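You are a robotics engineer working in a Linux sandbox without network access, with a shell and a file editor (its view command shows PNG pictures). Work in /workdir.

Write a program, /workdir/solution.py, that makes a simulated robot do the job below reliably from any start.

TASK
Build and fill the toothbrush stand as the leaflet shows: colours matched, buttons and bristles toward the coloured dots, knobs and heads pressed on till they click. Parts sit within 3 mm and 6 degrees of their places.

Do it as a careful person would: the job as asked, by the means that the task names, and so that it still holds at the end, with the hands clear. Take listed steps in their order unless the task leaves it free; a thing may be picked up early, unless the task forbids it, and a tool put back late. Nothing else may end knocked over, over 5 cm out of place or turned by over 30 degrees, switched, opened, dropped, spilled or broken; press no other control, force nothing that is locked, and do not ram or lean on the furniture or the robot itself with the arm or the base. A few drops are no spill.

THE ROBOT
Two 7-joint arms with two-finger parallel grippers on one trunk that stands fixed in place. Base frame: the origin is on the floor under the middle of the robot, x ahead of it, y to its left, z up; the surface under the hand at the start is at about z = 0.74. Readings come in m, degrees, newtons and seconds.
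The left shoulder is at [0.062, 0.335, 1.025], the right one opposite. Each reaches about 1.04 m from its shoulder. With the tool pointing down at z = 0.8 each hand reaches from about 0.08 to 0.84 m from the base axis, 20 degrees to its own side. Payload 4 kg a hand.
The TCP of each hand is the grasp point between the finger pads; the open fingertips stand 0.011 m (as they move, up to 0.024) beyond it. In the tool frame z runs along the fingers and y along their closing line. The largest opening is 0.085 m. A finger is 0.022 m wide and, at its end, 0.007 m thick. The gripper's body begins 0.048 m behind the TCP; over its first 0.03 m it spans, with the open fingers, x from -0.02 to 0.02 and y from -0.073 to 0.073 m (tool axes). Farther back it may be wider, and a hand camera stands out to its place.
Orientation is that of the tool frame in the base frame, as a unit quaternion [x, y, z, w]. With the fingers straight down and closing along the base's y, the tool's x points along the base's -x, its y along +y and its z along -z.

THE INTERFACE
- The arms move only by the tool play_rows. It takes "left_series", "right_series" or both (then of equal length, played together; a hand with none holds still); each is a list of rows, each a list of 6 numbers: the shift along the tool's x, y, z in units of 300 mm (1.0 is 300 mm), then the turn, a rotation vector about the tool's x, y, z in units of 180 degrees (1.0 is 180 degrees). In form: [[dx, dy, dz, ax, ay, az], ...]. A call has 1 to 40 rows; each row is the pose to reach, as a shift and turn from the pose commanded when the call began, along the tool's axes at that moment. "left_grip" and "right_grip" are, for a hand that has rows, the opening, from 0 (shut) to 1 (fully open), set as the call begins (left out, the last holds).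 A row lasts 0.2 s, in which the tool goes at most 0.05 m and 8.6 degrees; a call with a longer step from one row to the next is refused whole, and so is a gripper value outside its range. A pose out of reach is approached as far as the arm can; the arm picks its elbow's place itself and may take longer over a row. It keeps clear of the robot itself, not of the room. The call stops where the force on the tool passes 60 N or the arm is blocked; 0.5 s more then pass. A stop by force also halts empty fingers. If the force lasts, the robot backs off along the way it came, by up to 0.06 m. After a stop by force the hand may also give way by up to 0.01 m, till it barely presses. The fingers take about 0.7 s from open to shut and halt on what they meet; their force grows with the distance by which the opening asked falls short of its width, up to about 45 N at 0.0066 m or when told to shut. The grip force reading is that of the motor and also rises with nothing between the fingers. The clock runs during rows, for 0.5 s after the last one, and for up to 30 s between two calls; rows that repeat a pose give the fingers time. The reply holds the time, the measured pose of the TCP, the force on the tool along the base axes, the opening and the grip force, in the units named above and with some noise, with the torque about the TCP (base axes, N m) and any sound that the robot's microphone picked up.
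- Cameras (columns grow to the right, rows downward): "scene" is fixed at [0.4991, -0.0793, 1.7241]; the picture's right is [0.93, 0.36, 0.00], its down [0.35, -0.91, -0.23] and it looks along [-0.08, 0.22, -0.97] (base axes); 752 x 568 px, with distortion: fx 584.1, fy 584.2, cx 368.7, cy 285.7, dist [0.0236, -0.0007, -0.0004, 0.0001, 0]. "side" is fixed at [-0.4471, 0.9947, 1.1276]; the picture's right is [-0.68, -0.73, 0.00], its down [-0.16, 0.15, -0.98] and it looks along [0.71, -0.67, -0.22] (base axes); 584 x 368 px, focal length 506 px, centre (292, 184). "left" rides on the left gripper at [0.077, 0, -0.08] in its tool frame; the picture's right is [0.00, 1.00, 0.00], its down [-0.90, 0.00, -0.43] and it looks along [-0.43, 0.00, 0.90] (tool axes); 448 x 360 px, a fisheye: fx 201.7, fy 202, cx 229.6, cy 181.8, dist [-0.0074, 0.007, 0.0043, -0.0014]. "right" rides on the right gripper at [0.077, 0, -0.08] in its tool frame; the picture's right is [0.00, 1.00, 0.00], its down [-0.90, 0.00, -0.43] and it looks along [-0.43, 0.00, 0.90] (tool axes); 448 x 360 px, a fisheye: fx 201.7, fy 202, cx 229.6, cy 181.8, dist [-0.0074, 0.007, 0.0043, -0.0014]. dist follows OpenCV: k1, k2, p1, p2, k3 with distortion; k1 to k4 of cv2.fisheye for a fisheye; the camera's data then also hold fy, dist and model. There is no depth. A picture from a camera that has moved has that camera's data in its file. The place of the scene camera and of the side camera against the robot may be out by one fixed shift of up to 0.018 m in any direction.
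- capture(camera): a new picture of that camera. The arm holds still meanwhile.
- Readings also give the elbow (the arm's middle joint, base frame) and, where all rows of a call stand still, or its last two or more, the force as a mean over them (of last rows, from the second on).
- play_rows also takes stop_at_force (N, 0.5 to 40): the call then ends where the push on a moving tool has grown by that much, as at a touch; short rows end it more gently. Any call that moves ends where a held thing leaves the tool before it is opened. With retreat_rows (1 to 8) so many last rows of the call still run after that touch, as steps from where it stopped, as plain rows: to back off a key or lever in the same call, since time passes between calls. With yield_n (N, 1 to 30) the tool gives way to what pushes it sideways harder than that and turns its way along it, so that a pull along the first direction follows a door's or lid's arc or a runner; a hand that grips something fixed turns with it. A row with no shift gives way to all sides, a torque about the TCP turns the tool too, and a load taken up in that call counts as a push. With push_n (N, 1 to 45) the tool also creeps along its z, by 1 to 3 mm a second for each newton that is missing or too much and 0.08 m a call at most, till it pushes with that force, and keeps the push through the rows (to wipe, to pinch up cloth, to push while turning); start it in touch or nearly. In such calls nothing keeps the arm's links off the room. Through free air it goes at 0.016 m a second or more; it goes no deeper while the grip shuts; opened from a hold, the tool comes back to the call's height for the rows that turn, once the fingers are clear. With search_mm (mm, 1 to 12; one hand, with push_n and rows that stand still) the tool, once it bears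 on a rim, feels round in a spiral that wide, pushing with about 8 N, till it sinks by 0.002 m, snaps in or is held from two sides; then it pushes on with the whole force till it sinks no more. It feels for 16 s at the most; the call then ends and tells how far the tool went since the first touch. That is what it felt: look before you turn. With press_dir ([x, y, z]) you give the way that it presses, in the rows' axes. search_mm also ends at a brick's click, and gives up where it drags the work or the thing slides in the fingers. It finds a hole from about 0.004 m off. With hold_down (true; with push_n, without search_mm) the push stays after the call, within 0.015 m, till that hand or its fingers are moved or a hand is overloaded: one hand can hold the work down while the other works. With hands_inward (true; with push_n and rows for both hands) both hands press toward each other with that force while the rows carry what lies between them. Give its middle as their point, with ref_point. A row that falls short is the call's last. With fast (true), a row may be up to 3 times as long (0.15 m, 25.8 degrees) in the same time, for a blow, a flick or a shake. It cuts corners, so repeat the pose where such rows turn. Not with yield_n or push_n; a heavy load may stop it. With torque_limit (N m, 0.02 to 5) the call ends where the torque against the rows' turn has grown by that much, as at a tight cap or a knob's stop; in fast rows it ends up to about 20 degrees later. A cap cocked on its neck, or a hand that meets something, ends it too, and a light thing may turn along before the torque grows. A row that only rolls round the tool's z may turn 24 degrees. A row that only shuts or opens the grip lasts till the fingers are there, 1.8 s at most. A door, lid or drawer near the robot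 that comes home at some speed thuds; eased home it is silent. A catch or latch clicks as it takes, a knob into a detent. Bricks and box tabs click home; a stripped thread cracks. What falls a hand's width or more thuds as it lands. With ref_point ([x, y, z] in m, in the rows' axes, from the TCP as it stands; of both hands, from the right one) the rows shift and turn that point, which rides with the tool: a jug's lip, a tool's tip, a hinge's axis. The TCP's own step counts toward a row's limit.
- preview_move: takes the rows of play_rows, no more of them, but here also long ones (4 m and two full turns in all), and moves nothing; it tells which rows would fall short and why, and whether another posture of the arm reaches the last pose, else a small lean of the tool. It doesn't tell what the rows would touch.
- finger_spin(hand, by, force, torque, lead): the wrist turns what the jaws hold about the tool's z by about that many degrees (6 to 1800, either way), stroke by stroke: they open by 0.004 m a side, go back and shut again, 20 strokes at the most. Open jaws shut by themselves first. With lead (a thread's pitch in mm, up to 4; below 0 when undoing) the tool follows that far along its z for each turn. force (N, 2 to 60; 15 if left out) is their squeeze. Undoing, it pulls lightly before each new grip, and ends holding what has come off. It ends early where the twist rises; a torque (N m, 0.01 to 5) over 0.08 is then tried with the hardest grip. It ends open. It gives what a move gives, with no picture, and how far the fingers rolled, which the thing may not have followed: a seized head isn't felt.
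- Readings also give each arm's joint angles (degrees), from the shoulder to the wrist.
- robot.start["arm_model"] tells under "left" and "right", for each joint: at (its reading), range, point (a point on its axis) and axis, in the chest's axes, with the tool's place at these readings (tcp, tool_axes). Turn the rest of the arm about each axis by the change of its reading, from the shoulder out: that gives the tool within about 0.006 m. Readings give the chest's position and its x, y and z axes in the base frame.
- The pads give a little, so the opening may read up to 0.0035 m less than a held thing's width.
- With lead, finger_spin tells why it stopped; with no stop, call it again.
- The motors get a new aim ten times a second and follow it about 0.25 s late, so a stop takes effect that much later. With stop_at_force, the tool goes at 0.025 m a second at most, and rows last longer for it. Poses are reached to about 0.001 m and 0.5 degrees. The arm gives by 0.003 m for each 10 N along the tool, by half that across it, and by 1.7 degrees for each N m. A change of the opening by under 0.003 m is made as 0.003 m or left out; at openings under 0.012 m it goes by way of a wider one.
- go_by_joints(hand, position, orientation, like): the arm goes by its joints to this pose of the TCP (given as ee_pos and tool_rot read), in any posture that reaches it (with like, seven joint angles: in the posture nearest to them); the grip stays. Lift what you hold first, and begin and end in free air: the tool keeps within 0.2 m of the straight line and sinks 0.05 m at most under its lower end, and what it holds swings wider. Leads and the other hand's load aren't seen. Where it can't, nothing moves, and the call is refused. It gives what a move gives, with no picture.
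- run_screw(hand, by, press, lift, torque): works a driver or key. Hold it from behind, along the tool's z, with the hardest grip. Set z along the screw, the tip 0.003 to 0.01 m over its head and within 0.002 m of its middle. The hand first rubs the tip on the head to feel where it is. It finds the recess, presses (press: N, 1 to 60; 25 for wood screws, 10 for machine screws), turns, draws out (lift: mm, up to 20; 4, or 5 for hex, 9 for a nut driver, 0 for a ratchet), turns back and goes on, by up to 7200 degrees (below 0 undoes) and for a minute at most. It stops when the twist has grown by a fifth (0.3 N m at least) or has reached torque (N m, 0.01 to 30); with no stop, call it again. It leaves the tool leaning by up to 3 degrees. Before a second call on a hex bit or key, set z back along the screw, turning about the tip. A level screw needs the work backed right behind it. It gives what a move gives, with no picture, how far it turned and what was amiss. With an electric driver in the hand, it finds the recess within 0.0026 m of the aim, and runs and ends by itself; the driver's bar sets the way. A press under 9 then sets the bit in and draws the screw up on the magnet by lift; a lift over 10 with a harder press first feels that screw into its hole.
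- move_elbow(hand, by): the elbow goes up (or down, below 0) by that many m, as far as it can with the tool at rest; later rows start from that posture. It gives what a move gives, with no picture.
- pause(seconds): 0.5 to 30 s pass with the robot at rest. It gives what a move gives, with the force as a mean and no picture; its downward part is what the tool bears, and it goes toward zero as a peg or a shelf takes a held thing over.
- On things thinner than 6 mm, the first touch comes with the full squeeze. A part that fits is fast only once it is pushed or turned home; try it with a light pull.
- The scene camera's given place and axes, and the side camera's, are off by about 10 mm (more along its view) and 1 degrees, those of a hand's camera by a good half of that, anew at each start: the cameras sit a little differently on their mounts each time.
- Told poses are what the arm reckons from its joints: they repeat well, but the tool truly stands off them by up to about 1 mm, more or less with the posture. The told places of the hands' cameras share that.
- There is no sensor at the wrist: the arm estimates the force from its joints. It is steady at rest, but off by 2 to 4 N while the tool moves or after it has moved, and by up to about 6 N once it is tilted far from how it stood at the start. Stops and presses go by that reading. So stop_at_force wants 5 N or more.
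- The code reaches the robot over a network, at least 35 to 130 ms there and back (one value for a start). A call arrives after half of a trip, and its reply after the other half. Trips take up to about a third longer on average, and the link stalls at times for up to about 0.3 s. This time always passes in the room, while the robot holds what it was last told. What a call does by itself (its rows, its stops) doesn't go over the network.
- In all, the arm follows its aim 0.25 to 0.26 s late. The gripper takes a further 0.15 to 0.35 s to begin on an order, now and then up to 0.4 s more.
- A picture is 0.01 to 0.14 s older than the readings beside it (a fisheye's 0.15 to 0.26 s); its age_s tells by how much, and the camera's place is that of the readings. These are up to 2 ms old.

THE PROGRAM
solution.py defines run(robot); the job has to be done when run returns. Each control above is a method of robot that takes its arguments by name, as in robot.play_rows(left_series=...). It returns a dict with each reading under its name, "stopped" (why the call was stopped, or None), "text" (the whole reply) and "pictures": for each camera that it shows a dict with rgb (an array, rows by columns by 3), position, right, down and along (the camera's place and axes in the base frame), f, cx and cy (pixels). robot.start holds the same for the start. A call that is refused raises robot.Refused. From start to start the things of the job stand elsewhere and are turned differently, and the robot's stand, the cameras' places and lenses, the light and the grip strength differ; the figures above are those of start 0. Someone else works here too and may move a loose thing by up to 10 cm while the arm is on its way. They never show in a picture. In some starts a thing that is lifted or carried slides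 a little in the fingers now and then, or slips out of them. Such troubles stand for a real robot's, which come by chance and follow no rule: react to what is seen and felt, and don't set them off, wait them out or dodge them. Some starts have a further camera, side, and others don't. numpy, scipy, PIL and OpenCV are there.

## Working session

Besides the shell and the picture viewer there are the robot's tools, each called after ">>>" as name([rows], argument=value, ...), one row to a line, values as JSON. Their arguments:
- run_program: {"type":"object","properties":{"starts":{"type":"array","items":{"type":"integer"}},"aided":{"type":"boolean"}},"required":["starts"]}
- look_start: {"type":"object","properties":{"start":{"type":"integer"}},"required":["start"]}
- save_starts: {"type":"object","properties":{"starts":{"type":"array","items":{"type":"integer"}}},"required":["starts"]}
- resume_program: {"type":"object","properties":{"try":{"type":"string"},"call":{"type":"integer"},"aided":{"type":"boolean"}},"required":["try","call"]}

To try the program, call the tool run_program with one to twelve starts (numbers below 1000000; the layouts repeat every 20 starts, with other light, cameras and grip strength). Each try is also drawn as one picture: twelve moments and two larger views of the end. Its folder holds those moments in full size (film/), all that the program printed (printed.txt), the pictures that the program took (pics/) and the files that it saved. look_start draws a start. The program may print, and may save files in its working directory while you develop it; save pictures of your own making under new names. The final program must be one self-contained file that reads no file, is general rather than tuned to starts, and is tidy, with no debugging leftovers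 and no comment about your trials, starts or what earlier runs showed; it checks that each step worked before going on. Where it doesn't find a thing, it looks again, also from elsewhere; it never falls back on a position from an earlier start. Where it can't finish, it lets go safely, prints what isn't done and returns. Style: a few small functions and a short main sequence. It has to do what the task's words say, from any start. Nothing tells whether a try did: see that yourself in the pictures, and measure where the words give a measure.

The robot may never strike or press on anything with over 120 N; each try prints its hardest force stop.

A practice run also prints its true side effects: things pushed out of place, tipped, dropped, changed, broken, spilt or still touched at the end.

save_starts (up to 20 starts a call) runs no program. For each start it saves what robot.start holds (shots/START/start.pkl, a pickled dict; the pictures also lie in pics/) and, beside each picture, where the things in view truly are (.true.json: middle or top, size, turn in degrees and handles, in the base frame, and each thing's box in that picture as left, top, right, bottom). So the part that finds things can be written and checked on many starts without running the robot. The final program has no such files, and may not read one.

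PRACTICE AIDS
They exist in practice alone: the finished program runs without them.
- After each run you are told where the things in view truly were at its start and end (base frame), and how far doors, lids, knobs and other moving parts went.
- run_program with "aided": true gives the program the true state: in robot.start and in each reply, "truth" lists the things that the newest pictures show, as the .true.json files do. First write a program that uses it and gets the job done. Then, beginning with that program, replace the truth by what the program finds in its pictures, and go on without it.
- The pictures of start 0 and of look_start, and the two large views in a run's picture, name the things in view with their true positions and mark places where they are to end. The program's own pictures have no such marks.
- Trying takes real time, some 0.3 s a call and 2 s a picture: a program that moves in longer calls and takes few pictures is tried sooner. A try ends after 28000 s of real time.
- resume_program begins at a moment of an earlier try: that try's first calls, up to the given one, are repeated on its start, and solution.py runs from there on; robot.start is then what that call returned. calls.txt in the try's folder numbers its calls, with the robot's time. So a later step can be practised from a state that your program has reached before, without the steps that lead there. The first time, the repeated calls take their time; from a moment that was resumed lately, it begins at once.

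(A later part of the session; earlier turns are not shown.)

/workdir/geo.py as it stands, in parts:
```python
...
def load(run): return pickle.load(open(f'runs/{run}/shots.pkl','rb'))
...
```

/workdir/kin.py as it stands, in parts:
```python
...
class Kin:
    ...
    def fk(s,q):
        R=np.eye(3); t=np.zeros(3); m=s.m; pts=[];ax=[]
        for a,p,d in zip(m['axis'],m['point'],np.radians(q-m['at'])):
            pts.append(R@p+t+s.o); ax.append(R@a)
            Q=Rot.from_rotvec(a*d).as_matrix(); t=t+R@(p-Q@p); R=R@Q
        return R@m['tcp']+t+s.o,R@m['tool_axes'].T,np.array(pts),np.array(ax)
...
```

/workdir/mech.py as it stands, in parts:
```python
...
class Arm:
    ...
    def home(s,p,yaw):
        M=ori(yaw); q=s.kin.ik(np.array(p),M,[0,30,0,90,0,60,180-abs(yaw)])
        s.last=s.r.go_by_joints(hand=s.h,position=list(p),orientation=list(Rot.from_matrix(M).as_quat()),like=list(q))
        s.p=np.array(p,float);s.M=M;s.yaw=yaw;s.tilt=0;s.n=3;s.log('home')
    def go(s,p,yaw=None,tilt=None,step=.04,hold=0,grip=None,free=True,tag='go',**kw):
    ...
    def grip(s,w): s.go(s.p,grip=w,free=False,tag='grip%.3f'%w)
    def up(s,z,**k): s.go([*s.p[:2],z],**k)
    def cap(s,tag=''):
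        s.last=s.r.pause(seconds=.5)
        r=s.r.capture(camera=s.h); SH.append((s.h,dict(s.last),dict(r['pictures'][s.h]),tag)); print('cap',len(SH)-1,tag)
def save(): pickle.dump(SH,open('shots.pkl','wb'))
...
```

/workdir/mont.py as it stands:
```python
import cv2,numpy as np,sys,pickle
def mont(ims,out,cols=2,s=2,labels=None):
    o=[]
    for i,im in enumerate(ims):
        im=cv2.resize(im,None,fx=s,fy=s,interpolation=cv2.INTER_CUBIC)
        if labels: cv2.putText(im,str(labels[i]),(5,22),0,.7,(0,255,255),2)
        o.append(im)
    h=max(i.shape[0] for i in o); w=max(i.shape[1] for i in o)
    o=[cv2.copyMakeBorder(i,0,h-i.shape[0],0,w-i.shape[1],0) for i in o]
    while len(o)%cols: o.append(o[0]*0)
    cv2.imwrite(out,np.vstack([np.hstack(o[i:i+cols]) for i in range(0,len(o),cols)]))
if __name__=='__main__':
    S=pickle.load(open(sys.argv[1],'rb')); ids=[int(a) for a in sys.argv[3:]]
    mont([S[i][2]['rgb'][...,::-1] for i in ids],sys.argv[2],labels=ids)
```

```bash
cd /workdir && grep -v '^cap' runs/012_start0/printed.txt | grep -E 'INSERT|PRESS|SEARCH|grip|rot|\["|\[.h|\[.s' | sed 's/the force on the tool changed.*got//; s/q3,4,7=//' | cut -c1-200; grep '^cap' runs/012_start0/printed.txt | tr '\n' ';'; grep -A3 -B3 ' l go' runs/012_start0/printed.txt | head -20 | cut -c1-250; python3 mont.py runs/012_start0/shots.pkl v/a.png 26 27 28 31
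```

```text
450 r grip0.000 p=[ 0.5047 -0.1967  0.8144] e=[-0.2  0.7 -0.3] F=[1.0, 0.6, -0.5] w=0.0124 g=44.3 [-15.6 100.3 122.7] 
460 r INSERT p=[0.4547 0.0708 0.9696] e=[ 0.7  0.  33.6] F=[-0.3, -0.5, -1.6] w=0.0124 g=45.4 [-27.5  65.9 122.6] ["stopped in row 7 (right hand): "]
462 r PRESS30 p=[0.4534 0.0693 0.9598] e=[-1.3 -1.5 -9.8] F=[0.6, -1.5, -1.1] w=0.0124 g=44.4 [-27.6  66.8 122.5] ['heard: snap', "stopped in row 10 (right hand): "]
   rot [-0.4578  0.2293  0.3445]
465 r grip0.026 p=[0.4535 0.0692 0.961 ] e=[ 0.1 -0.1  1.2] F=[1.0, 0.2, 0.3] w=0.0256 g=0.0 [-27.8  67.9 122.4] 
473 r grip0.000 p=[ 0.5052 -0.0538  0.8149] e=[ 0.2 -0.1 -0.1] F=[1.1, -0.5, -0.8] w=0.0124 g=45.0 [-25.   87.5 134.1] 
482 r INSERT p=[0.455  0.1248 0.9701] e=[ 1.   1.  34.1] F=[-0.8, 0.7, -1.8] w=0.0124 g=44.8 [-28.4  54.4 119.4] ["stopped in row 7 (right hand): "]
485 r PRESS30 p=[0.4526 0.122  0.9567] e=[ -2.4  -2.8 -13.4] F=[1.8, 0.4, -2.6] w=0.0124 g=44.8 [-28.5  56.4 119.2] ['heard: snap', "stopped in row 11 (right hand): "]
   rot [-0.3442  0.4595  0.4569]
487 r grip0.026 p=[0.4531 0.1223 0.9569] e=[0.5 0.3 0.2] F=[1.3, -0.2, -1.1] w=0.0256 g=0.1 [-28.7  56.6 119.4] 
496 r grip0.000 p=[ 0.5042 -0.1506  0.8097] e=[-0.7 -0.7 -0.2] F=[1.6, 0.7, -0.5] w=0.0124 g=45.0 [-29.7  97.2 154.5] 
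506 r INSERT p=[0.4541 0.1738 0.9653] e=[ 0.1  0.  34.3] F=[0.9, -0.2, -2.7] w=0.0124 g=44.2 [-28.3  41.7 118.4] ["stopped in row 6 (right hand): "]
509 r PRESS30 p=[0.452  0.1729 0.9527] e=[ -2.1  -0.9 -12.6] F=[-0.4, 0.8, 0.7] w=0.0124 g=44.7 [-28.4  43.4 118. ] ['heard: snap', "stopped in row 11 (right hand): "]
   rot [-0.3435  0.4587  0.1139]
512 r grip0.026 p=[0.4519 0.1729 0.9516] e=[-0.1  0.  -1.1] F=[-0.7, 0.2, 0.5] w=0.0256 g=0.0 [-28.3  43.7 118. ] 
520 r grip0.000 p=[ 0.5054 -0.1017  0.8148] e=[ 0.3  0.  -0.2] F=[1.8, -0.2, 0.0] w=0.0124 g=44.4 [-17.8 102.7 103.6] 
531 r INSERT p=[0.4543 0.2274 0.9699] e=[ 0.3  0.6 33.9] F=[0.5, 0.1, -1.1] w=0.0124 g=45.1 [-25.3  38.6 111.9] ["stopped in row 7 (right hand): "]
534 r PRESS30 p=[0.4528 0.2249 0.9539] e=[ -1.5  -2.5 -16. ] F=[1.2, -0.8, -0.6] w=0.0124 g=44.9 [-25.1  40.9 111.6] ['heard: snap', "stopped in row 13 (right hand): "]
   rot [-0.7428  0.1154  0.4983]
536 r grip0.026 p=[0.4527 0.225  0.9531] e=[-0.1  0.1 -0.8] F=[0.5, -0.9, -1.5] w=0.0256 g=0.1 [-25.2  42.8 110.9] 
550 l grip0.000 p=[0.2885 0.3559 0.8794] e=[-0.  -0.1 53. ] F=[-0.5, 0.2, 0.6] w=0.0 g=32.0 [-67.6 145.  125.2] 
564 l INSERT p=[0.3859 0.2347 0.8037] e=[-0.6 -0.3 18.7] F=[1.3, -0.3, 1.9] w=0.0 g=31.9 [-15.4 135.9 103.9] 
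566 l grip0.075 p=[0.3863 0.2349 0.8042] e=[-0.2 -0.1 19.2] F=[1.8, -0.6, 1.9] w=0.0748 g=0.1 [-15.3 135.9 104. ] 
580 r grip0.000 p=[ 0.2883 -0.159   0.8111] e=[-0.1 -0.2  1. ] F=[1.2, -1.7, -0.1] w=0.0296 g=45.2 [ -3.1 142.9  81.9] 
590 r INSERT p=[0.3867 0.0693 0.8189] e=[ 0.2 -0.2 23.9] F=[1.4, 0.9, 1.1] w=0.0296 g=45.0 [-21.9  97.7  93.7] ["stopped in row 7 (right hand): "]
592 r grip0.050 p=[0.3867 0.0694 0.8189] e=[0.  0.1 0. ] F=[1.6, 0.9, 0.7] w=0.0496 g=0.1 [-21.9  97.6  93.7] 
616 l grip0.000 p=[0.5637 0.0391 0.8464] e=[-0.1 -0.8  7.4] F=[-0.6, -0.1, 2.9] w=0.0288 g=40.9 [-33.7  67.8  52.1] 
628 l INSERT p=[0.3867 0.15   0.8545] e=[ 0.2  0.  31.5] F=[0.1, 1.3, 1.5] w=0.0288 g=40.4 [-42.9 125.3  98.9] ["stopped in row 6 (left hand): "]
646 l SEARCH p=[0.3869 0.1501 0.8541] e=[ 0.2  0.1 -0.4] F=[-3.0, 2.0, 7.7] w=0.0288 g=40.0 [-42.7 125.5  98.6] ['the left tool went since the first touch: [0.0001, 0.0004, -0.0003]']
648 l grip0.060 p=[0.3868 0.1515 0.8501] e=[-0.1  1.4 -4. ] F=[1.7, 2.0, 1.7] w=0.0604 g=0.2 [-42.  125.5  97.9] 
cap 0 held head;cap 1 head over shaft;cap 2 head in;cap 3 head done;cap 4 held head;cap 5 head over shaft;cap 6 head in;cap 7 head done;cap 8 held head;cap 9 head over shaft;cap 10 head in;cap 11 head done;cap 12 held head;cap 13 head over shaft;cap 14 head in;cap 15 head done;cap 16 over;cap 17 held;cap 18 over pocket;cap 19 in;cap 20 done;cap 21 over;cap 22 held;cap 23 over pocket;cap 24 in;cap 25 done;cap 26 tube back;cap 27 over;cap 28 held;cap 29 over pocket;cap 30 in;cap 31 done;cap 15 head done
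539 r go p=[0.4532 0.2248 1.0596] e=[ 0.4 -0.4 -0.4] F=[0.7, -0.7, -2.0] w=0.0256 g=0.1 q3,4,7=[-23.6  15.9 119.9] 
543 r go p=[ 0.3971 -0.2501  1.0623] e=[-2.9 -0.1  2.3] F=[-0.4, -0.9, 0.3] w=0.0256 g=0.1 q3,4,7=[-20.5  97.1 133.6] 
544 l go p=[0.2886 0.356  1.0002] e=[-0.4  0.   0.2] F=[1.8, 1.1, 0.4] w=0.0756 g=0.0 q3,4,7=[-24.  129.3 160.9] 
546 l go p=[0.2887 0.3563 0.8804] e=[ 0.1  0.3 20.4] F=[1.1, 1.4, 0.7] w=0.0756 g=0.1 q3,4,7=[-57.2 145.  130.7] ['left hand out of reach, approached as far as the arm can: row 4 (row 4: joint 4 at its end (1 is at the shoulder); short by 0.021 m and
cap 16 over
548 l go p=[0.2882 0.3557 0.8793] e=[-0.5 -0.4 79.3] F=[0.5, 2.5, 0.8] w=0.0756 g=0.0 q3,4,7=[-67.5 145.  124.5] ['left hand out of reach, approached as far as the arm can: row 1 (row 1: joint 4 at its end (1 is at the shoulder); short by 0.034 m and
550 l grip0.000 p=[0.2885 0.3559 0.8794] e=[-0.  -0.1 53. ] F=[-0.5, 0.2, 0.6] w=0.0 g=32.0 q3,4,7=[-67.6 145.  125.2] 
552 l go p=[0.288  0.3554 0.902 ] e=[-0.5 -0.6 52. ] F=[-0.6, 3.1, 0.0] w=0.0 g=32.0 q3,4,7=[-63.7 142.3 160.5] 
cap 17 held
554 l go p=[0.2883 0.3554 0.9894] e=[-0.1 -0.5 39.4] F=[-0.8, 1.0, 0.1] w=0.0 g=32.8 q3,4,7=[-32.9 130.4 168.2] 
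557 l go p=[0.367  0.2363 0.9892] e=[ 0.5  1.3 31.3] F=[-1.6, 1.3, -1.2] w=0.0 g=32.4 q3,4,7=[-46.7 119.7 158.3] 
559 l go p=[0.3671 0.2353 0.8658] e=[ 0.5  0.1 25.8] F=[0.8, 2.7, -0.9] w=0.0 g=32.5 q3,4,7=[-36.5 134.1 123.7] 
560 l go p=[0.3868 0.2347 0.8502] e=[ 0.3 -0.3 22.2] F=[-1.3, 2.5, 0.5] w=0.0 g=32.1 q3,4,7=[-32.4 132.4 120.3] 
cap 18 over pocket
564 l INSERT p=[0.3859 0.2347 0.8037] e=[-0.6 -0.3 18.7] F=[1.3, -0.3, 1.9] w=0.0 g=31.9 q3,4,7=[-15.4 135.9 103.9] 
cap 19 in
566 l grip0.075 p=[0.3863 0.2349 0.8042] e=[-0.2 -0.1 19.2] F=[1.8, -0.6, 1.9] w=0.0748 g=0.1 q3,4,7=[-15.3 135.9 104. ] 
567 l go p=[0.3671 0.235  0.8842] e=[ 0.6  0.  19.2] F=[0.2, 3.3, -1.7] w=0.0748 g=0.0 q3,4,7=[-42.1 132.4 128.9] 
cap 20 done
```

View /workdir/v/a.png

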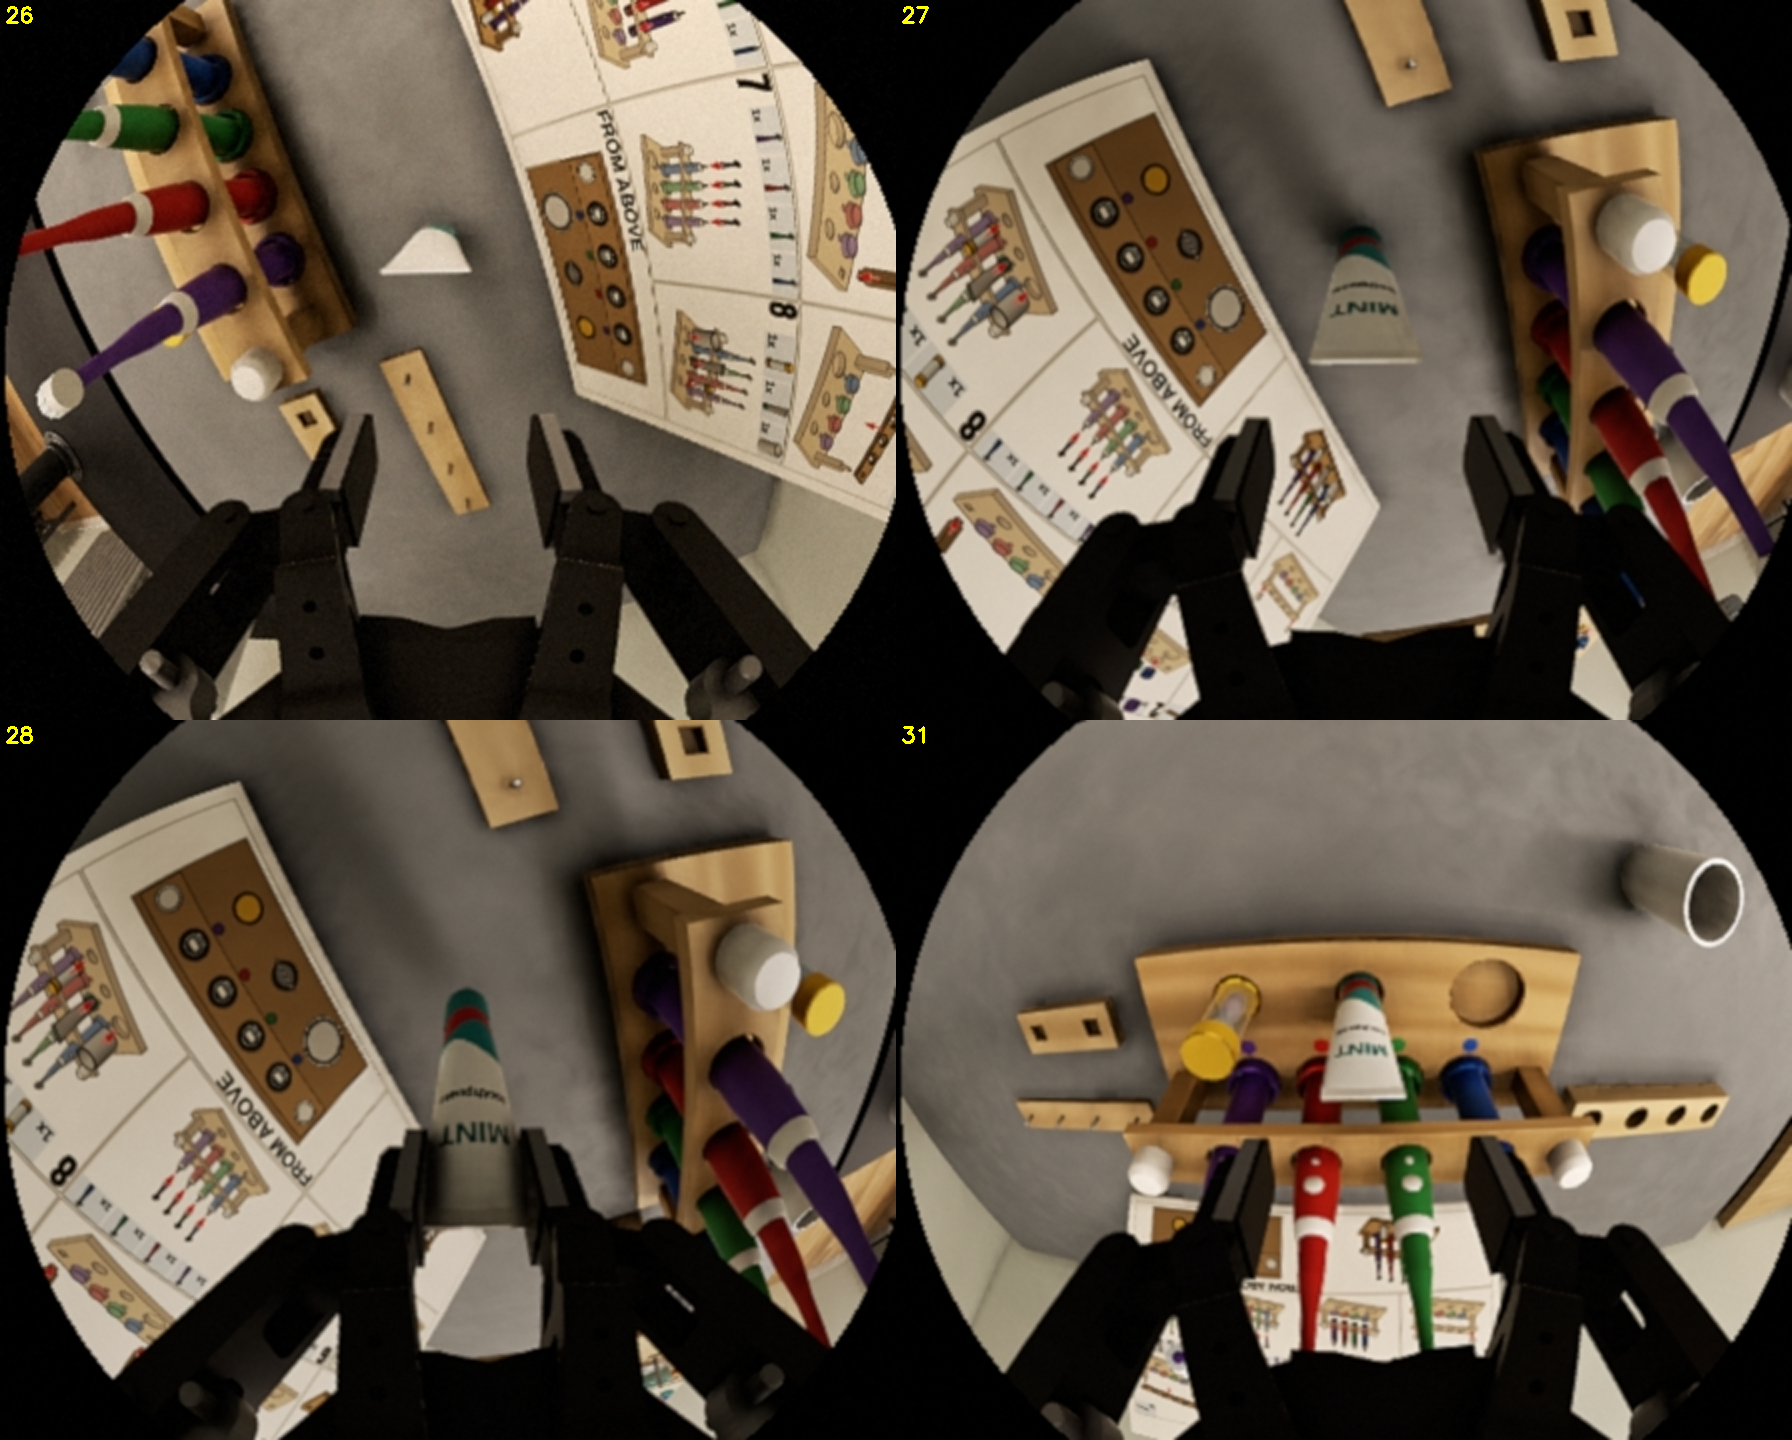

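```bash
cd /workdir && cat > solution.py <<'E'
import sys; sys.path.insert(0,'/workdir')
from mech import *
def run(robot):
    L=Arm(robot,'left');R=Arm(robot,'right')
    for a in (R,L): a.home([.42,.3*a.sg,1.08],60*a.sg)
    a=L; xy=(.564,.04)
    a.go([*xy,1.0],70,12,grip=.055); a.up(.838)
    for w in np.arange(.042,.02,-.001):
        a.grip(w+.005); a.grip(w); a.go(a.p,hold=2,free=False,tag='HOLD')
        if a.last['left_grasp_force']>8: break
    a.up(.9); a.cap('held'); a.go([.5,.1,1.0],0); a.cap('held'); a.go([*xy,.9],70); a.go([*xy,.82],stop_at_force=6,step=.004,free=False,tag='INSERT'); a.grip(.055); a.up(1.0)
    save()
E
```

```text
(no output)
```

>>> run_program(starts=[0])

```text
start 0: the program ran to its end; ended at 70 s after 44 calls; force stops 0; side effects: none; picture: runs/013_start0/film.png
truly, at the start (base frame, m): square post middle [0.405, -0.059, 0.796], turned -90.0 degrees; square post middle [0.405, -0.121, 0.796], turned -90.0 degrees; brush rail middle [0.301, 0.118, 0.745], turned -85.0 degrees; blue drip cup middle [0.549, 0.169, 0.751], turned 57.0 degrees; blue toothbrush handle middle [0.5, 0.413, 0.824], turned -78.0 degrees; green drip cup middle [0.572, 0.322, 0.751], turned -92.0 degrees; green toothbrush handle middle [0.5, 0.529, 0.824], turned -115.0 degrees; red drip cup middle [0.274, 0.52, 0.751], turned -83.0 degrees; red toothbrush handle middle [0.5, 0.355, 0.824], turned -60.0 degrees; purple drip cup middle [0.354, 0.447, 0.751], turned 120.0 degrees; purple toothbrush handle middle [0.5, 0.471, 0.824], turned -98.0 degrees; rinsing beaker middle [0.289, 0.356, 0.776], turned 15.0 degrees; mint toothpaste middle [0.564, 0.04, 0.795], turned -20.0 degrees; sand timer middle [0.289, -0.158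, 0.78], turned 139.0 degrees; post knob middle [0.567, -0.126, 0.75], turned -75.0 degrees; post knob middle [0.293, -0.093, 0.75], turned 110.0 degrees
truly, at the end (base frame, m): square post middle [0.405, -0.059, 0.796], turned -90.0 degrees; square post middle [0.405, -0.121, 0.796], turned -90.0 degrees; brush rail middle [0.301, 0.118, 0.745], turned -85.0 degrees; blue drip cup middle [0.549, 0.169, 0.751], turned 57.0 degrees; blue toothbrush handle middle [0.5, 0.413, 0.824], turned -78.0 degrees; green drip cup middle [0.572, 0.322, 0.751], turned -92.0 degrees; green toothbrush handle middle [0.5, 0.529, 0.824], turned -115.0 degrees; red drip cup middle [0.274, 0.52, 0.751], turned -83.0 degrees; red toothbrush handle middle [0.5, 0.355, 0.824], turned -60.0 degrees; purple drip cup middle [0.354, 0.447, 0.751], turned 120.0 degrees; purple toothbrush handle middle [0.5, 0.471, 0.824], turned -98.0 degrees; rinsing beaker middle [0.289, 0.356, 0.776], turned 15.0 degrees; mint toothpaste middle [0.563, 0.041, 0.795], turned -19.0 degrees; sand timer middle [0.289, -0.158, 0.78], turned 139.0 degrees; post knob middle [0.567, -0.126, 0.75], turned -75.0 degrees; post knob middle [0.293, -0.093, 0.75], turned 110.0 degrees
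,4,7=[-1.8 69.4 67.2] 
40 l grip0.037 p=[0.564  0.04   0.8385] e=[-0.   0.   0.4] F=[1.8, 0.4, 0.2] w=0.0369 g=3.8 q3,4,7=[-1.8 69.4 67.2] 
41 l HOLD p=[0.564  0.04   0.8385] e=[-0.   0.   0.4] F=[1.9, 0.4, 0.4] w=0.0369 g=4.7 q3,4,7=[-1.8 69.4 67.2] 
42 l grip0.041 p=[0.5637 0.0401 0.8376] e=[-0.3  0.1 -0.5] F=[1.7, 0.8, -0.2] w=0.0413 g=0.0 q3,4,7=[-1.8 69.5 67.2] 
43 l grip0.036 p=[0.5637 0.0401 0.838 ] e=[-0.3  0.1 -0.1] F=[1.7, 0.8, 0.2] w=0.0364 g=5.5 q3,4,7=[-1.8 69.4 67.2] 
44 l HOLD p=[0.5636 0.0401 0.838 ] e=[-0.4  0.1 -0.1] F=[1.8, 0.8, 0.4] w=0.0364 g=5.5 q3,4,7=[-1.8 69.5 67.2] 
45 l grip0.040 p=[0.5636 0.0401 0.8379] e=[-0.4  0.1 -0.2] F=[1.6, 0.7, -0.1] w=0.04 g=0.0 q3,4,7=[-1.8 69.5 67.2] 
46 l grip0.035 p=[0.5637 0.0398 0.8385] e=[-0.3 -0.2  0.4] F=[1.7, 0.7, 0.5] w=0.0364 g=4.8 q3,4,7=[-1.8 69.4 67.2] 
48 l HOLD p=[0.5637 0.0398 0.8385] e=[-0.3 -0.2  0.4] F=[1.8, 0.7, 0.7] w=0.0364 g=5.3 q3,4,7=[-1.8 69.5 67.2] 
49 l grip0.039 p=[0.5635 0.0402 0.837 ] e=[-0.5  0.2 -1.1] F=[2.1, 2.0, 1.6] w=0.0392 g=0.1 q3,4,7=[-1.8 69.5 67.2] 
50 l grip0.034 p=[0.5638 0.04   0.8385] e=[-0.2  0.   0.4] F=[2.0, 1.9, 2.1] w=0.036 g=6.3 q3,4,7=[-1.8 69.4 67.2] 
51 l HOLD p=[0.5637 0.04   0.8385] e=[-0.3  0.   0.4] F=[2.2, 1.9, 2.5] w=0.036 g=6.5 q3,4,7=[-1.8 69.4 67.2] 
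52 l grip0.038 p=[0.5638 0.0401 0.8375] e=[-0.2  0.1 -0.6] F=[1.7, 1.6, 1.1] w=0.0384 g=0.0 q3,4,7=[-1.8 69.5 67.2] 
54 l grip0.033 p=[0.5638 0.04   0.8381] e=[-0.2  0.  -0. ] F=[1.0, 1.4, 1.5] w=0.0344 g=13.7 q3,4,7=[-1.8 69.4 67.2] 
55 l HOLD p=[0.5638 0.04   0.838 ] e=[-0.2  0.  -0.1] F=[1.1, 1.3, 1.1] w=0.0352 g=8.6 q3,4,7=[-1.8 69.4 67.2] 
56 l go p=[0.5636 0.0403 0.9003] e=[-0.4  0.3  0.3] F=[0.1, 0.6, -0.3] w=0.0352 g=9.5 q3,4,7=[-2.6 65.1 69. ] 
cap 0 held
59 l go p=[0.5005 0.1002 0.9995] e=[ 0.5  0.2 -0.5] F=[0.8, 2.8, 0.4] w=0.0352 g=8.2 q3,4,7=[-24.1  90.4 135.6] 
cap 1 held
63 l go p=[0.5638 0.0395 0.8994] e=[-0.2 -0.5 -0.6] F=[-1.1, 1.2, -0.4] w=0.0352 g=8.7 q3,4,7=[-3.  65.4 68.8] 
67 l INSERT p=[0.5639 0.04   0.8377] e=[-0.1  0.  17.7] F=[0.2, 3.3, 1.2] w=0.0352 g=8.3 q3,4,7=[-2.9 69.8 66.8] ["stopped in row 18 (left hand): the force on the tool changed by as much as was asked; the commanded pose now lies on the row's line, as far along as the tool got"]
68 l grip0.055 p=[0.5639 0.0399 0.8376] e=[ 0.  -0.1 -0.1] F=[0.3, 2.7, 0.1] w=0.0548 g=0.1 q3,4,7=[-2.7 69.  66.4] 
70 l go p=[0.5643 0.0396 1.0002] e=[ 0.4 -0.4  0.2] F=[-1.4, 1.7, 1.4] w=0.0548 g=0.1 q3,4,7=[-4.1 53.1 71.5]
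```

```bash
cd /workdir && cut -c1-150 runs/013_start0/printed.txt | grep -v grip0 | sed 's/q3,4,7=[^]]*]//'
```

```text
2 r home p=[ 0.4198 -0.301   1.0799] e=[-0.2 -1.  -0.1] F=[0.5, -0.4, -1.0] w=0.0853 g=0.1  
16 l home p=[0.4198 0.2999 1.0804] e=[-0.2 -0.1  0.4] F=[0.0, 1.9, -1.0] w=0.0853 g=0.0  
18 l go p=[0.5637 0.0401 1.0005] e=[-0.3  0.1  0.5] F=[-0.2, 3.4, 0.1] w=0.0552 g=0.0  
20 l go p=[0.5643 0.0399 0.8387] e=[ 0.4 -0.1  0.7] F=[1.9, 0.2, 0.3] w=0.0552 g=0.0  
23 l HOLD p=[0.564  0.0401 0.8383] e=[-0.   0.1  0.2] F=[2.0, 0.6, -0.3] w=0.0423 g=0.0  
27 l HOLD p=[0.564  0.0401 0.8382] e=[-0.   0.1  0.1] F=[2.1, 0.4, -0.3] w=0.0413 g=0.1  
30 l HOLD p=[0.564  0.04   0.8382] e=[-0.   0.   0.1] F=[1.9, 0.5, -0.3] w=0.0404 g=0.0  
34 l HOLD p=[0.564  0.0401 0.8383] e=[-0.   0.1  0.2] F=[2.0, 0.5, -0.2] w=0.0392 g=0.0  
37 l HOLD p=[0.564  0.0401 0.8382] e=[-0.   0.1  0.1] F=[1.9, 0.6, -0.2] w=0.0384 g=0.6  
41 l HOLD p=[0.564  0.04   0.8385] e=[-0.   0.   0.4] F=[1.9, 0.4, 0.4] w=0.0369 g=4.7  
44 l HOLD p=[0.5636 0.0401 0.838 ] e=[-0.4  0.1 -0.1] F=[1.8, 0.8, 0.4] w=0.0364 g=5.5  
48 l HOLD p=[0.5637 0.0398 0.8385] e=[-0.3 -0.2  0.4] F=[1.8, 0.7, 0.7] w=0.0364 g=5.3  
51 l HOLD p=[0.5637 0.04   0.8385] e=[-0.3  0.   0.4] F=[2.2, 1.9, 2.5] w=0.036 g=6.5  
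55 l HOLD p=[0.5638 0.04   0.838 ] e=[-0.2  0.  -0.1] F=[1.1, 1.3, 1.1] w=0.0352 g=8.6  
56 l go p=[0.5636 0.0403 0.9003] e=[-0.4  0.3  0.3] F=[0.1, 0.6, -0.3] w=0.0352 g=9.5  
cap 0 held
59 l go p=[0.5005 0.1002 0.9995] e=[ 0.5  0.2 -0.5] F=[0.8, 2.8, 0.4] w=0.0352 g=8.2  
cap 1 held
63 l go p=[0.5638 0.0395 0.8994] e=[-0.2 -0.5 -0.6] F=[-1.1, 1.2, -0.4] w=0.0352 g=8.7  
67 l INSERT p=[0.5639 0.04   0.8377] e=[-0.1  0.  17.7] F=[0.2, 3.3, 1.2] w=0.0352 g=8.3  ["stopped in row 18 (left hand): the 
70 l go p=[0.5643 0.0396 1.0002] e=[ 0.4 -0.4  0.2] F=[-1.4, 1.7, 1.4] w=0.0548 g=0.1  
```

```bash
cd /workdir && python3 -c "
from mont import *
ims=[cv2.imread(f'shots/{s}/pics/000_scene.png') for s in range(20)]
mont(ims,'v/a.png',cols=5,s=.52,labels=list(range(20)))
import pickle,numpy as np
np.set_printoptions(suppress=True,precision=3,linewidth=200)
st=pickle.load(open('shots/0/start.pkl','rb'))
for k,v in st['arm_model']['right'].items(): print(k,np.array(v).tolist())
from kin import Kin
k=Kin(st,'right'); p,M,pts,ax=k.fk(np.array([0,0,0,0,0,0,0.])); print(p,pts,ax)
for s in range(20):
    d=pickle.load(open(f'shots/{s}/start.pkl','rb')); print(s,d['left_ee_pos'],d['right_ee_pos'],d['chest position'],d['left_joint angles'],d['right_joint angles'])
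"
```

```text
at [43.1, 20.69, -2.03, 88.33, 0.66, 71.08, 134.66]
range [[-175.0, 175.0], [-126.0, 126.0], [-175.0, 175.0], [2.0, 145.0], [-175.0, 175.0], [-117.0, 117.0], [-175.0, 175.0]]
point [[0.06, -0.33, -0.1284], [0.0637, -0.3339, 0.0], [0.1223, -0.2878, 0.1968], [0.1721, -0.2325, 0.3937], [0.3063, -0.088, 0.3259], [0.3767, -0.0168, 0.2914], [0.3762, -0.0167, 0.1239]]
axis [[0.0, 0.0, 1.0], [-0.6833, 0.7302, 0.0], [-0.258, -0.2414, -0.9355], [-0.707, 0.7071, 0.0125], [-0.6657, -0.6714, 0.3257], [-0.7097, 0.7045, 0.0016], [0.0023, 0.0001, 1.0]]
slides [False, False, False, False, False, False, False]
tcp [0.3759, -0.0167, -0.0181]
tool_axes [[-1.0, 0.0023, 0.0023], [0.0023, 1.0, -0.0001], [-0.0023, -0.0001, -1.0]]
[ 0.06  -0.329  2.069] [[ 0.06  -0.33   0.896]
 [ 0.06  -0.336  1.025]
 [ 0.06  -0.342  1.235]
 [ 0.06  -0.336  1.445]
 [ 0.06  -0.329  1.654]
 [ 0.06  -0.329  1.76 ]
 [ 0.06  -0.329  1.927]] [[ 0.  0.  1.]
 [ 0.  1.  0.]
 [ 0.  0. -1.]
 [ 0.  1.  0.]
 [-0. -0. -1.]
 [ 0.  1.  0.]
 [-0.  0. -1.]]
0 [0.556, 0.4141, 0.9975] [0.3759, -0.0167, 1.0066] [0.0001, -0.0002, 1.0247] [23.6, 37.6, 61.0, 79.1, -32.6, 81.9, -143.4] [43.1, 20.7, -2.0, 88.3, 0.7, 71.1, 134.7]
1 [0.4545, 0.0678, 1.0627] [0.5239, -0.3444, 1.0219] [-0.0001, -0.0001, 1.0249] [21.2, 24.1, -19.5, 74.2, 7.9, 83.0, 139.8] [-40.0, 39.1, -70.8, 81.4, 36.7, 84.8, 150.4]
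2 [0.4647, 0.282, 1.0887] [0.442, -0.1261, 1.0872] [-0.0001, -0.0001, 1.0248] [135.8, -43.8, 78.8, 85.1, 43.8, 101.2, 129.4] [7.7, 19.1, -29.4, 78.3, 9.3, 84.9, 143.5]
3 [0.5054, 0.2003, 0.9834] [0.4802, -0.2549, 1.0407] [-0.0001, -0.0, 1.0247] [-15.9, 33.7, -53.0, 86.3, 27.4, 73.7, 139.8] [-34.0, 35.8, -77.0, 85.9, 34.9, 85.8, 136.9]
4 [0.5242, 0.1418, 1.0334] [0.4682, -0.275, 1.0897] [0.0002, -0.0, 1.0248] [6.1, 29.8, -27.4, 72.5, 13.4, 80.8, 147.5] [-37.6, 29.7, -75.2, 81.1, 28.5, 90.5, 144.7]
5 [0.3744, 0.0381, 1.026] [0.5084, -0.4153, 1.0294] [-0.0002, 0.0, 1.0247] [37.1, 18.0, -7.6, 88.8, 2.5, 73.3, 134.8] [27.1, 29.2, 61.5, 84.8, -25.7, 81.2, -144.8]
6 [0.4377, 0.1413, 1.0513] [0.498, -0.3669, 1.0629] [-0.0, -0.0001, 1.0248] [4.4, 18.6, -30.6, 85.9, 9.5, 78.1, 144.3] [38.5, 28.1, 70.3, 83.4, -26.4, 86.7, -148.9]
7 [0.4906, 0.2351, 1.058] [0.5163, -0.1694, 0.987] [0.0002, -0.0001, 1.025] [-17.9, 24.5, -46.6, 81.0, 17.8, 81.9, 151.3] [-7.4, 33.4, -45.0, 82.0, 23.8, 74.3, 140.8]
8 [0.508, 0.1924, 1.0003] [0.4995, -0.2147, 1.0614] [-0.0, -0.0001, 1.0248] [-9.3, 29.9, -42.4, 83.5, 20.4, 74.5, 145.2] [-17.3, 28.2, -52.6, 77.8, 22.1, 84.6, 146.0]
9 [0.4367, 0.1427, 1.0686] [0.4929, -0.2281, 1.0159] [0.0, 0.0001, 1.0248] [8.6, 17.1, -24.2, 83.7, 7.0, 80.8, 146.9] [-24.8, 33.0, -63.4, 86.0, 30.0, 79.3, 139.8]
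10 [0.4315, 0.1585, 1.0848] [0.5369, -0.3243, 1.0053] [0.0001, -0.0001, 1.0249] [-9.7, 19.4, -48.8, 82.7, 14.5, 84.4, 141.1] [-34.7, 39.3, -65.4, 80.9, 35.5, 82.0, 149.7]
11 [0.5147, 0.1742, 1.0341] [0.4995, -0.2146, 1.0243] [0.0, -0.0, 1.0249] [-3.6, 28.8, -37.3, 76.6, 17.3, 80.2, 146.8] [-20.1, 31.6, -57.7, 83.0, 26.8, 79.9, 141.5]
12 [0.5183, 0.1644, 1.0265] [0.4268, -0.1705, 1.0711] [0.0001, -0.0, 1.0248] [0.1, 28.9, -32.7, 76.5, 15.5, 78.8, 147.4] [-10.2, 17.4, -45.6, 86.7, 12.6, 81.1, 144.0]
13 [0.4426, 0.1267, 1.0586] [0.4252, -0.1733, 1.0763] [-0.0001, 0.0002, 1.0248] [3.6, 20.7, -35.3, 82.7, 12.1, 80.2, 140.7] [-11.0, 17.1, -46.0, 86.2, 12.2, 82.0, 144.6]
14 [0.4238, 0.1806, 1.0653] [0.4803, -0.2539, 1.0061] [-0.0, 0.0, 1.0248] [-6.3, 15.0, -37.2, 88.7, 9.3, 79.3, 148.4] [-25.3, 27.2, -53.5, 90.6, 22.5, 73.8, 148.3]
15 [0.4537, 0.0754, 1.0442] [0.5678, -0.3872, 1.0043] [0.0001, -0.0, 1.0249] [20.1, 23.8, -19.7, 78.1, 8.0, 79.4, 140.3] [22.0, 35.3, 51.7, 76.3, -27.3, 81.1, -151.4]
16 [0.5294, 0.1237, 0.9965] [0.4732, -0.267, 1.0906] [0.0002, 0.0002, 1.0248] [6.7, 33.1, -29.8, 74.7, 16.2, 76.3, 143.7] [-34.9, 29.4, -72.8, 80.0, 28.1, 90.5, 144.6]
17 [0.5188, 0.1613, 1.0098] [0.4354, -0.3254, 1.0801] [-0.0001, -0.0001, 1.0248] [3.4, 28.9, -27.4, 78.3, 13.3, 75.9, 148.9] [122.1, -36.5, 81.4, 92.0, 36.2, 93.5, 139.8]
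18 [0.5239, 0.3575, 1.0262] [0.5302, -0.1168, 1.0211] [0.0, 0.0001, 1.0248] [32.9, 30.0, 59.8, 83.4, -25.9, 81.2, -152.7] [3.5, 34.6, -38.7, 70.5, 20.9, 81.7, 140.2]
19 [0.4346, 0.3271, 1.0496] [0.4566, -0.0538, 0.993] [0.0, -0.0, 1.0249] [-53.4, 31.5, -85.2, 93.8, 31.7, 84.2, 145.5] [21.3, 27.9, -21.4, 81.8, 10.4, 72.2, 136.3]
```

View /workdir/v/a.png

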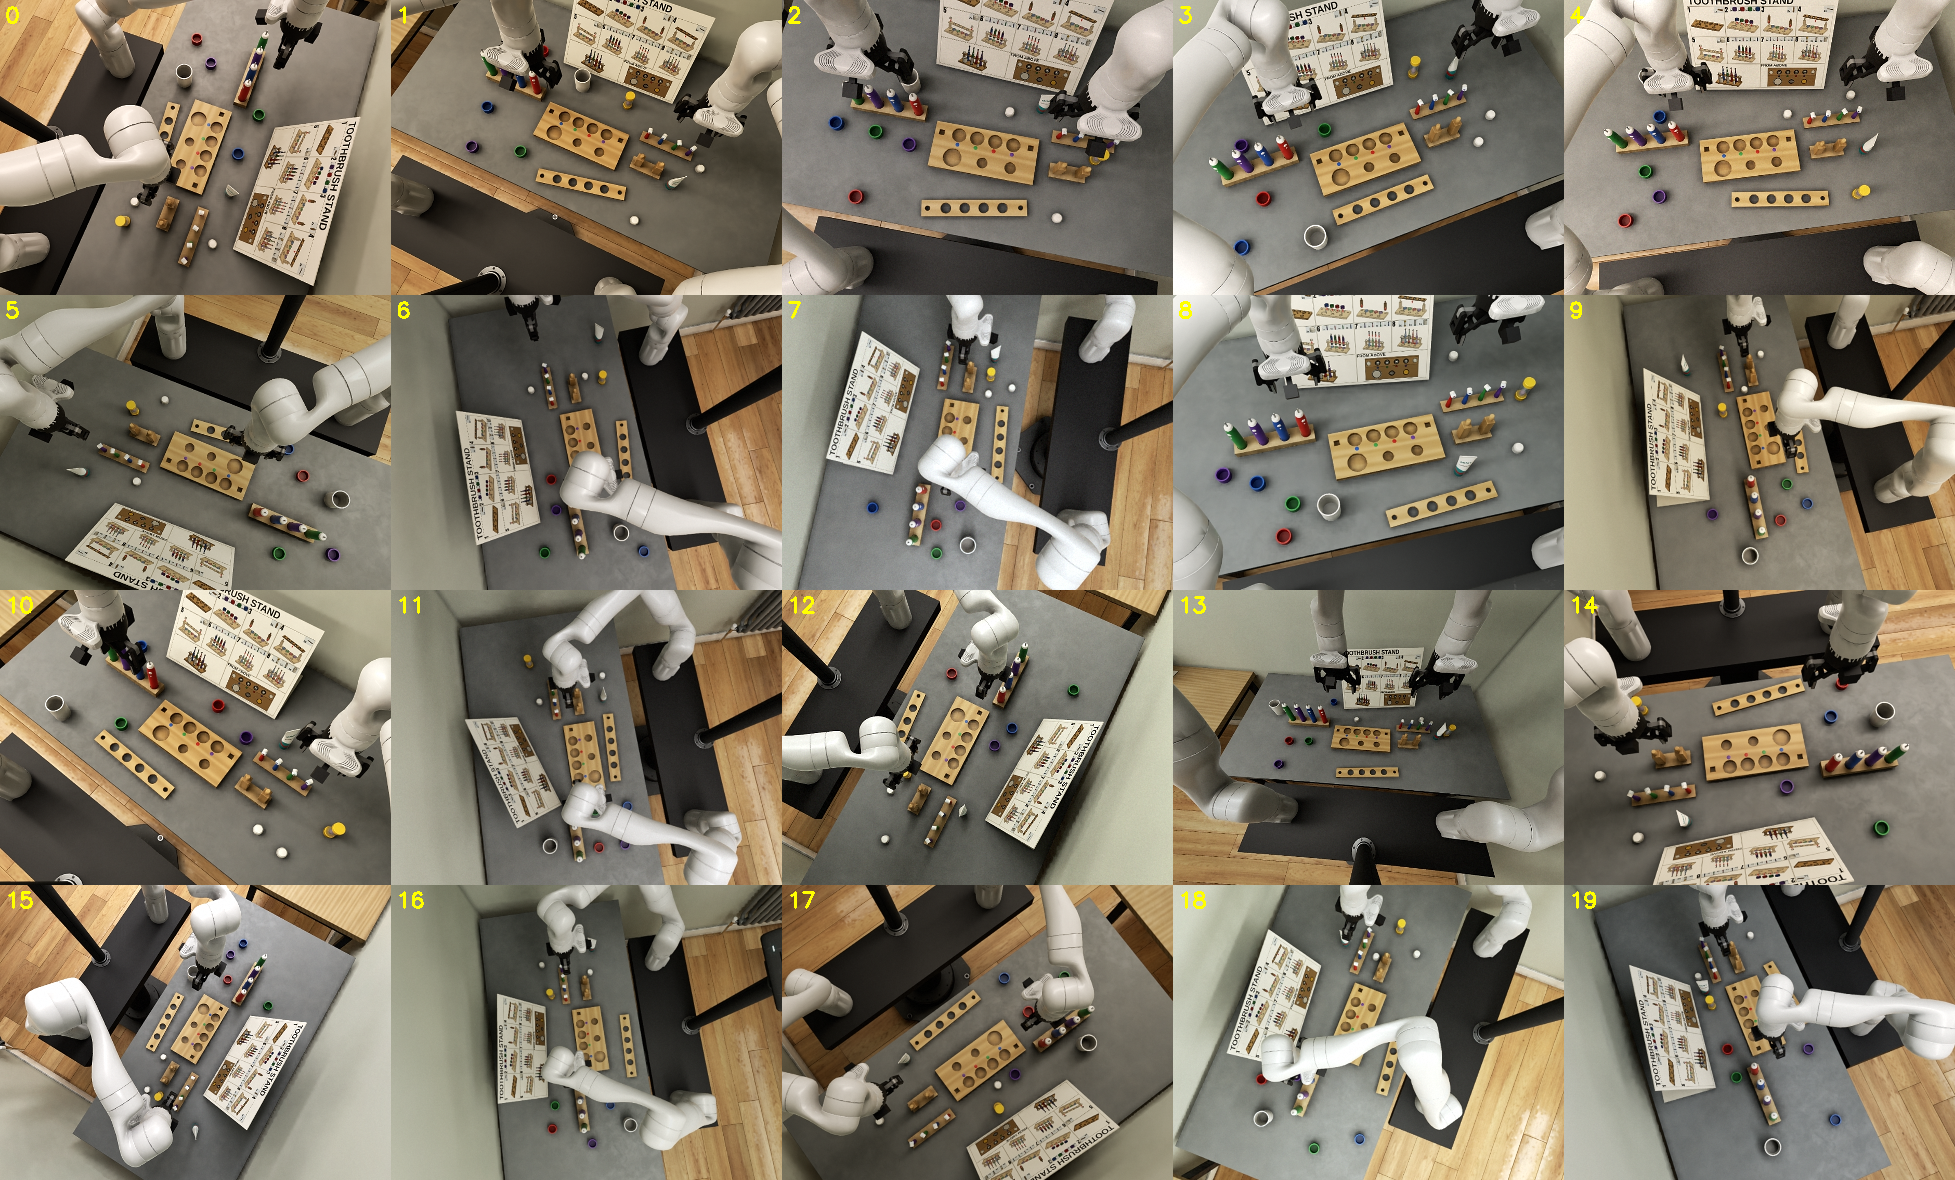

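```bash
cd /workdir && ls runs/013_start0 runs/013_start0/pics; cat runs/013_start0/pics/*left.json | tail -c 700; echo; head -5 runs/013_start0/calls.txt | cut -c1-300; du -sh runs; df -h /workdir | tail -1
cat > solution.py <<'E'
import sys; sys.path.insert(0,'/workdir')
from mech import *
def run(robot):
    L=Arm(robot,'left');R=Arm(robot,'right')
    tr={t['name']:t for t in robot.start['truth']}
    B=None
    for c,y in (('red',.355),('blue',.413),('purple',.471),('green',.529)):
        if c+' toothbrush handle' in tr: B=np.array(tr[c+' toothbrush handle']['centre'][:2])-[.5,y]+[.418,.150]
    print('base',B)
    for a in (L,R): a.home([.40,.42*a.sg,1.1],70*a.sg)
    for a in (L,R):
        s=a.sg
        for x,y,z,yaw,t in ((.42,.58,1.08,90,0),(.58,.38,1.08,45,10),(.38,.27,1.08,20,0),(.52,.05,1.08,0,10)):
            a.go([x,y*s,z],yaw*s,t); a.cap('survey')
        for dx,dy,z,yaw,t in ((.01,0,.96,0,0),(.06,0,.85,0,0),(.03,.04,.86,70,0),(-.01,.03,.86,130,0),(.02,0,.86,10,25)):
            a.go([B[0]+dx,B[1]+dy*s,z],yaw*s,t); a.cap('calib')
        a.up(1.08); a.go([.40,.42*s,1.1],70*s,0)
    save()
E
```

```text
runs/013_start0:
calls.txt
film
film.png
pics
printed.txt
shots.pkl
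solution.py

runs/013_start0/pics:
000_left.json
000_left.png
000_right.json
000_right.png
000_scene.json
000_scene.png
000_side.json
000_side.png
045_left.json
045_left.png
048_left.json
048_left.png
4301, -0.0003, -0.9028], "f": 201.7, "cx": 229.6, "cy": 181.8, "fy": 202.0, "dist": [-0.0074, 0.007, 0.0043, -0.0014], "model": "fisheye", "age_s": 0.213}{"position": [0.5331, -0.0467, 0.9616], "right": [-0.9394, 0.3429, 0.0009], "down": [0.2727, 0.7455, 0.6081], "along": [0.2078, 0.5715, -0.7938], "f": 201.7, "cx": 229.6, "cy": 181.8, "fy": 202.0, "dist": [-0.0074, 0.007, 0.0043, -0.0014], "model": "fisheye", "age_s": 0.198}{"position": [0.4089, 0.0991, 1.0609], "right": [-0.0055, 1.0, -0.0037], "down": [0.794, 0.0066, 0.6078], "along": [0.6079, 0.0004, -0.7941], "f": 201.7, "cx": 229.6, "cy": 181.8, "fy": 202.0, "dist": [-0.0074, 0.007, 0.0043, -0.0014], "model": "fisheye", "age_s": 0.204}
1 2.5 s go_by_joints
2 16.2 s go_by_joints
3 18.4 s play_rows
4 20.0 s play_rows
5 21.1 s play_rows
228M	runs
/dev/vda        252G  1.7G   80G   3% /
```

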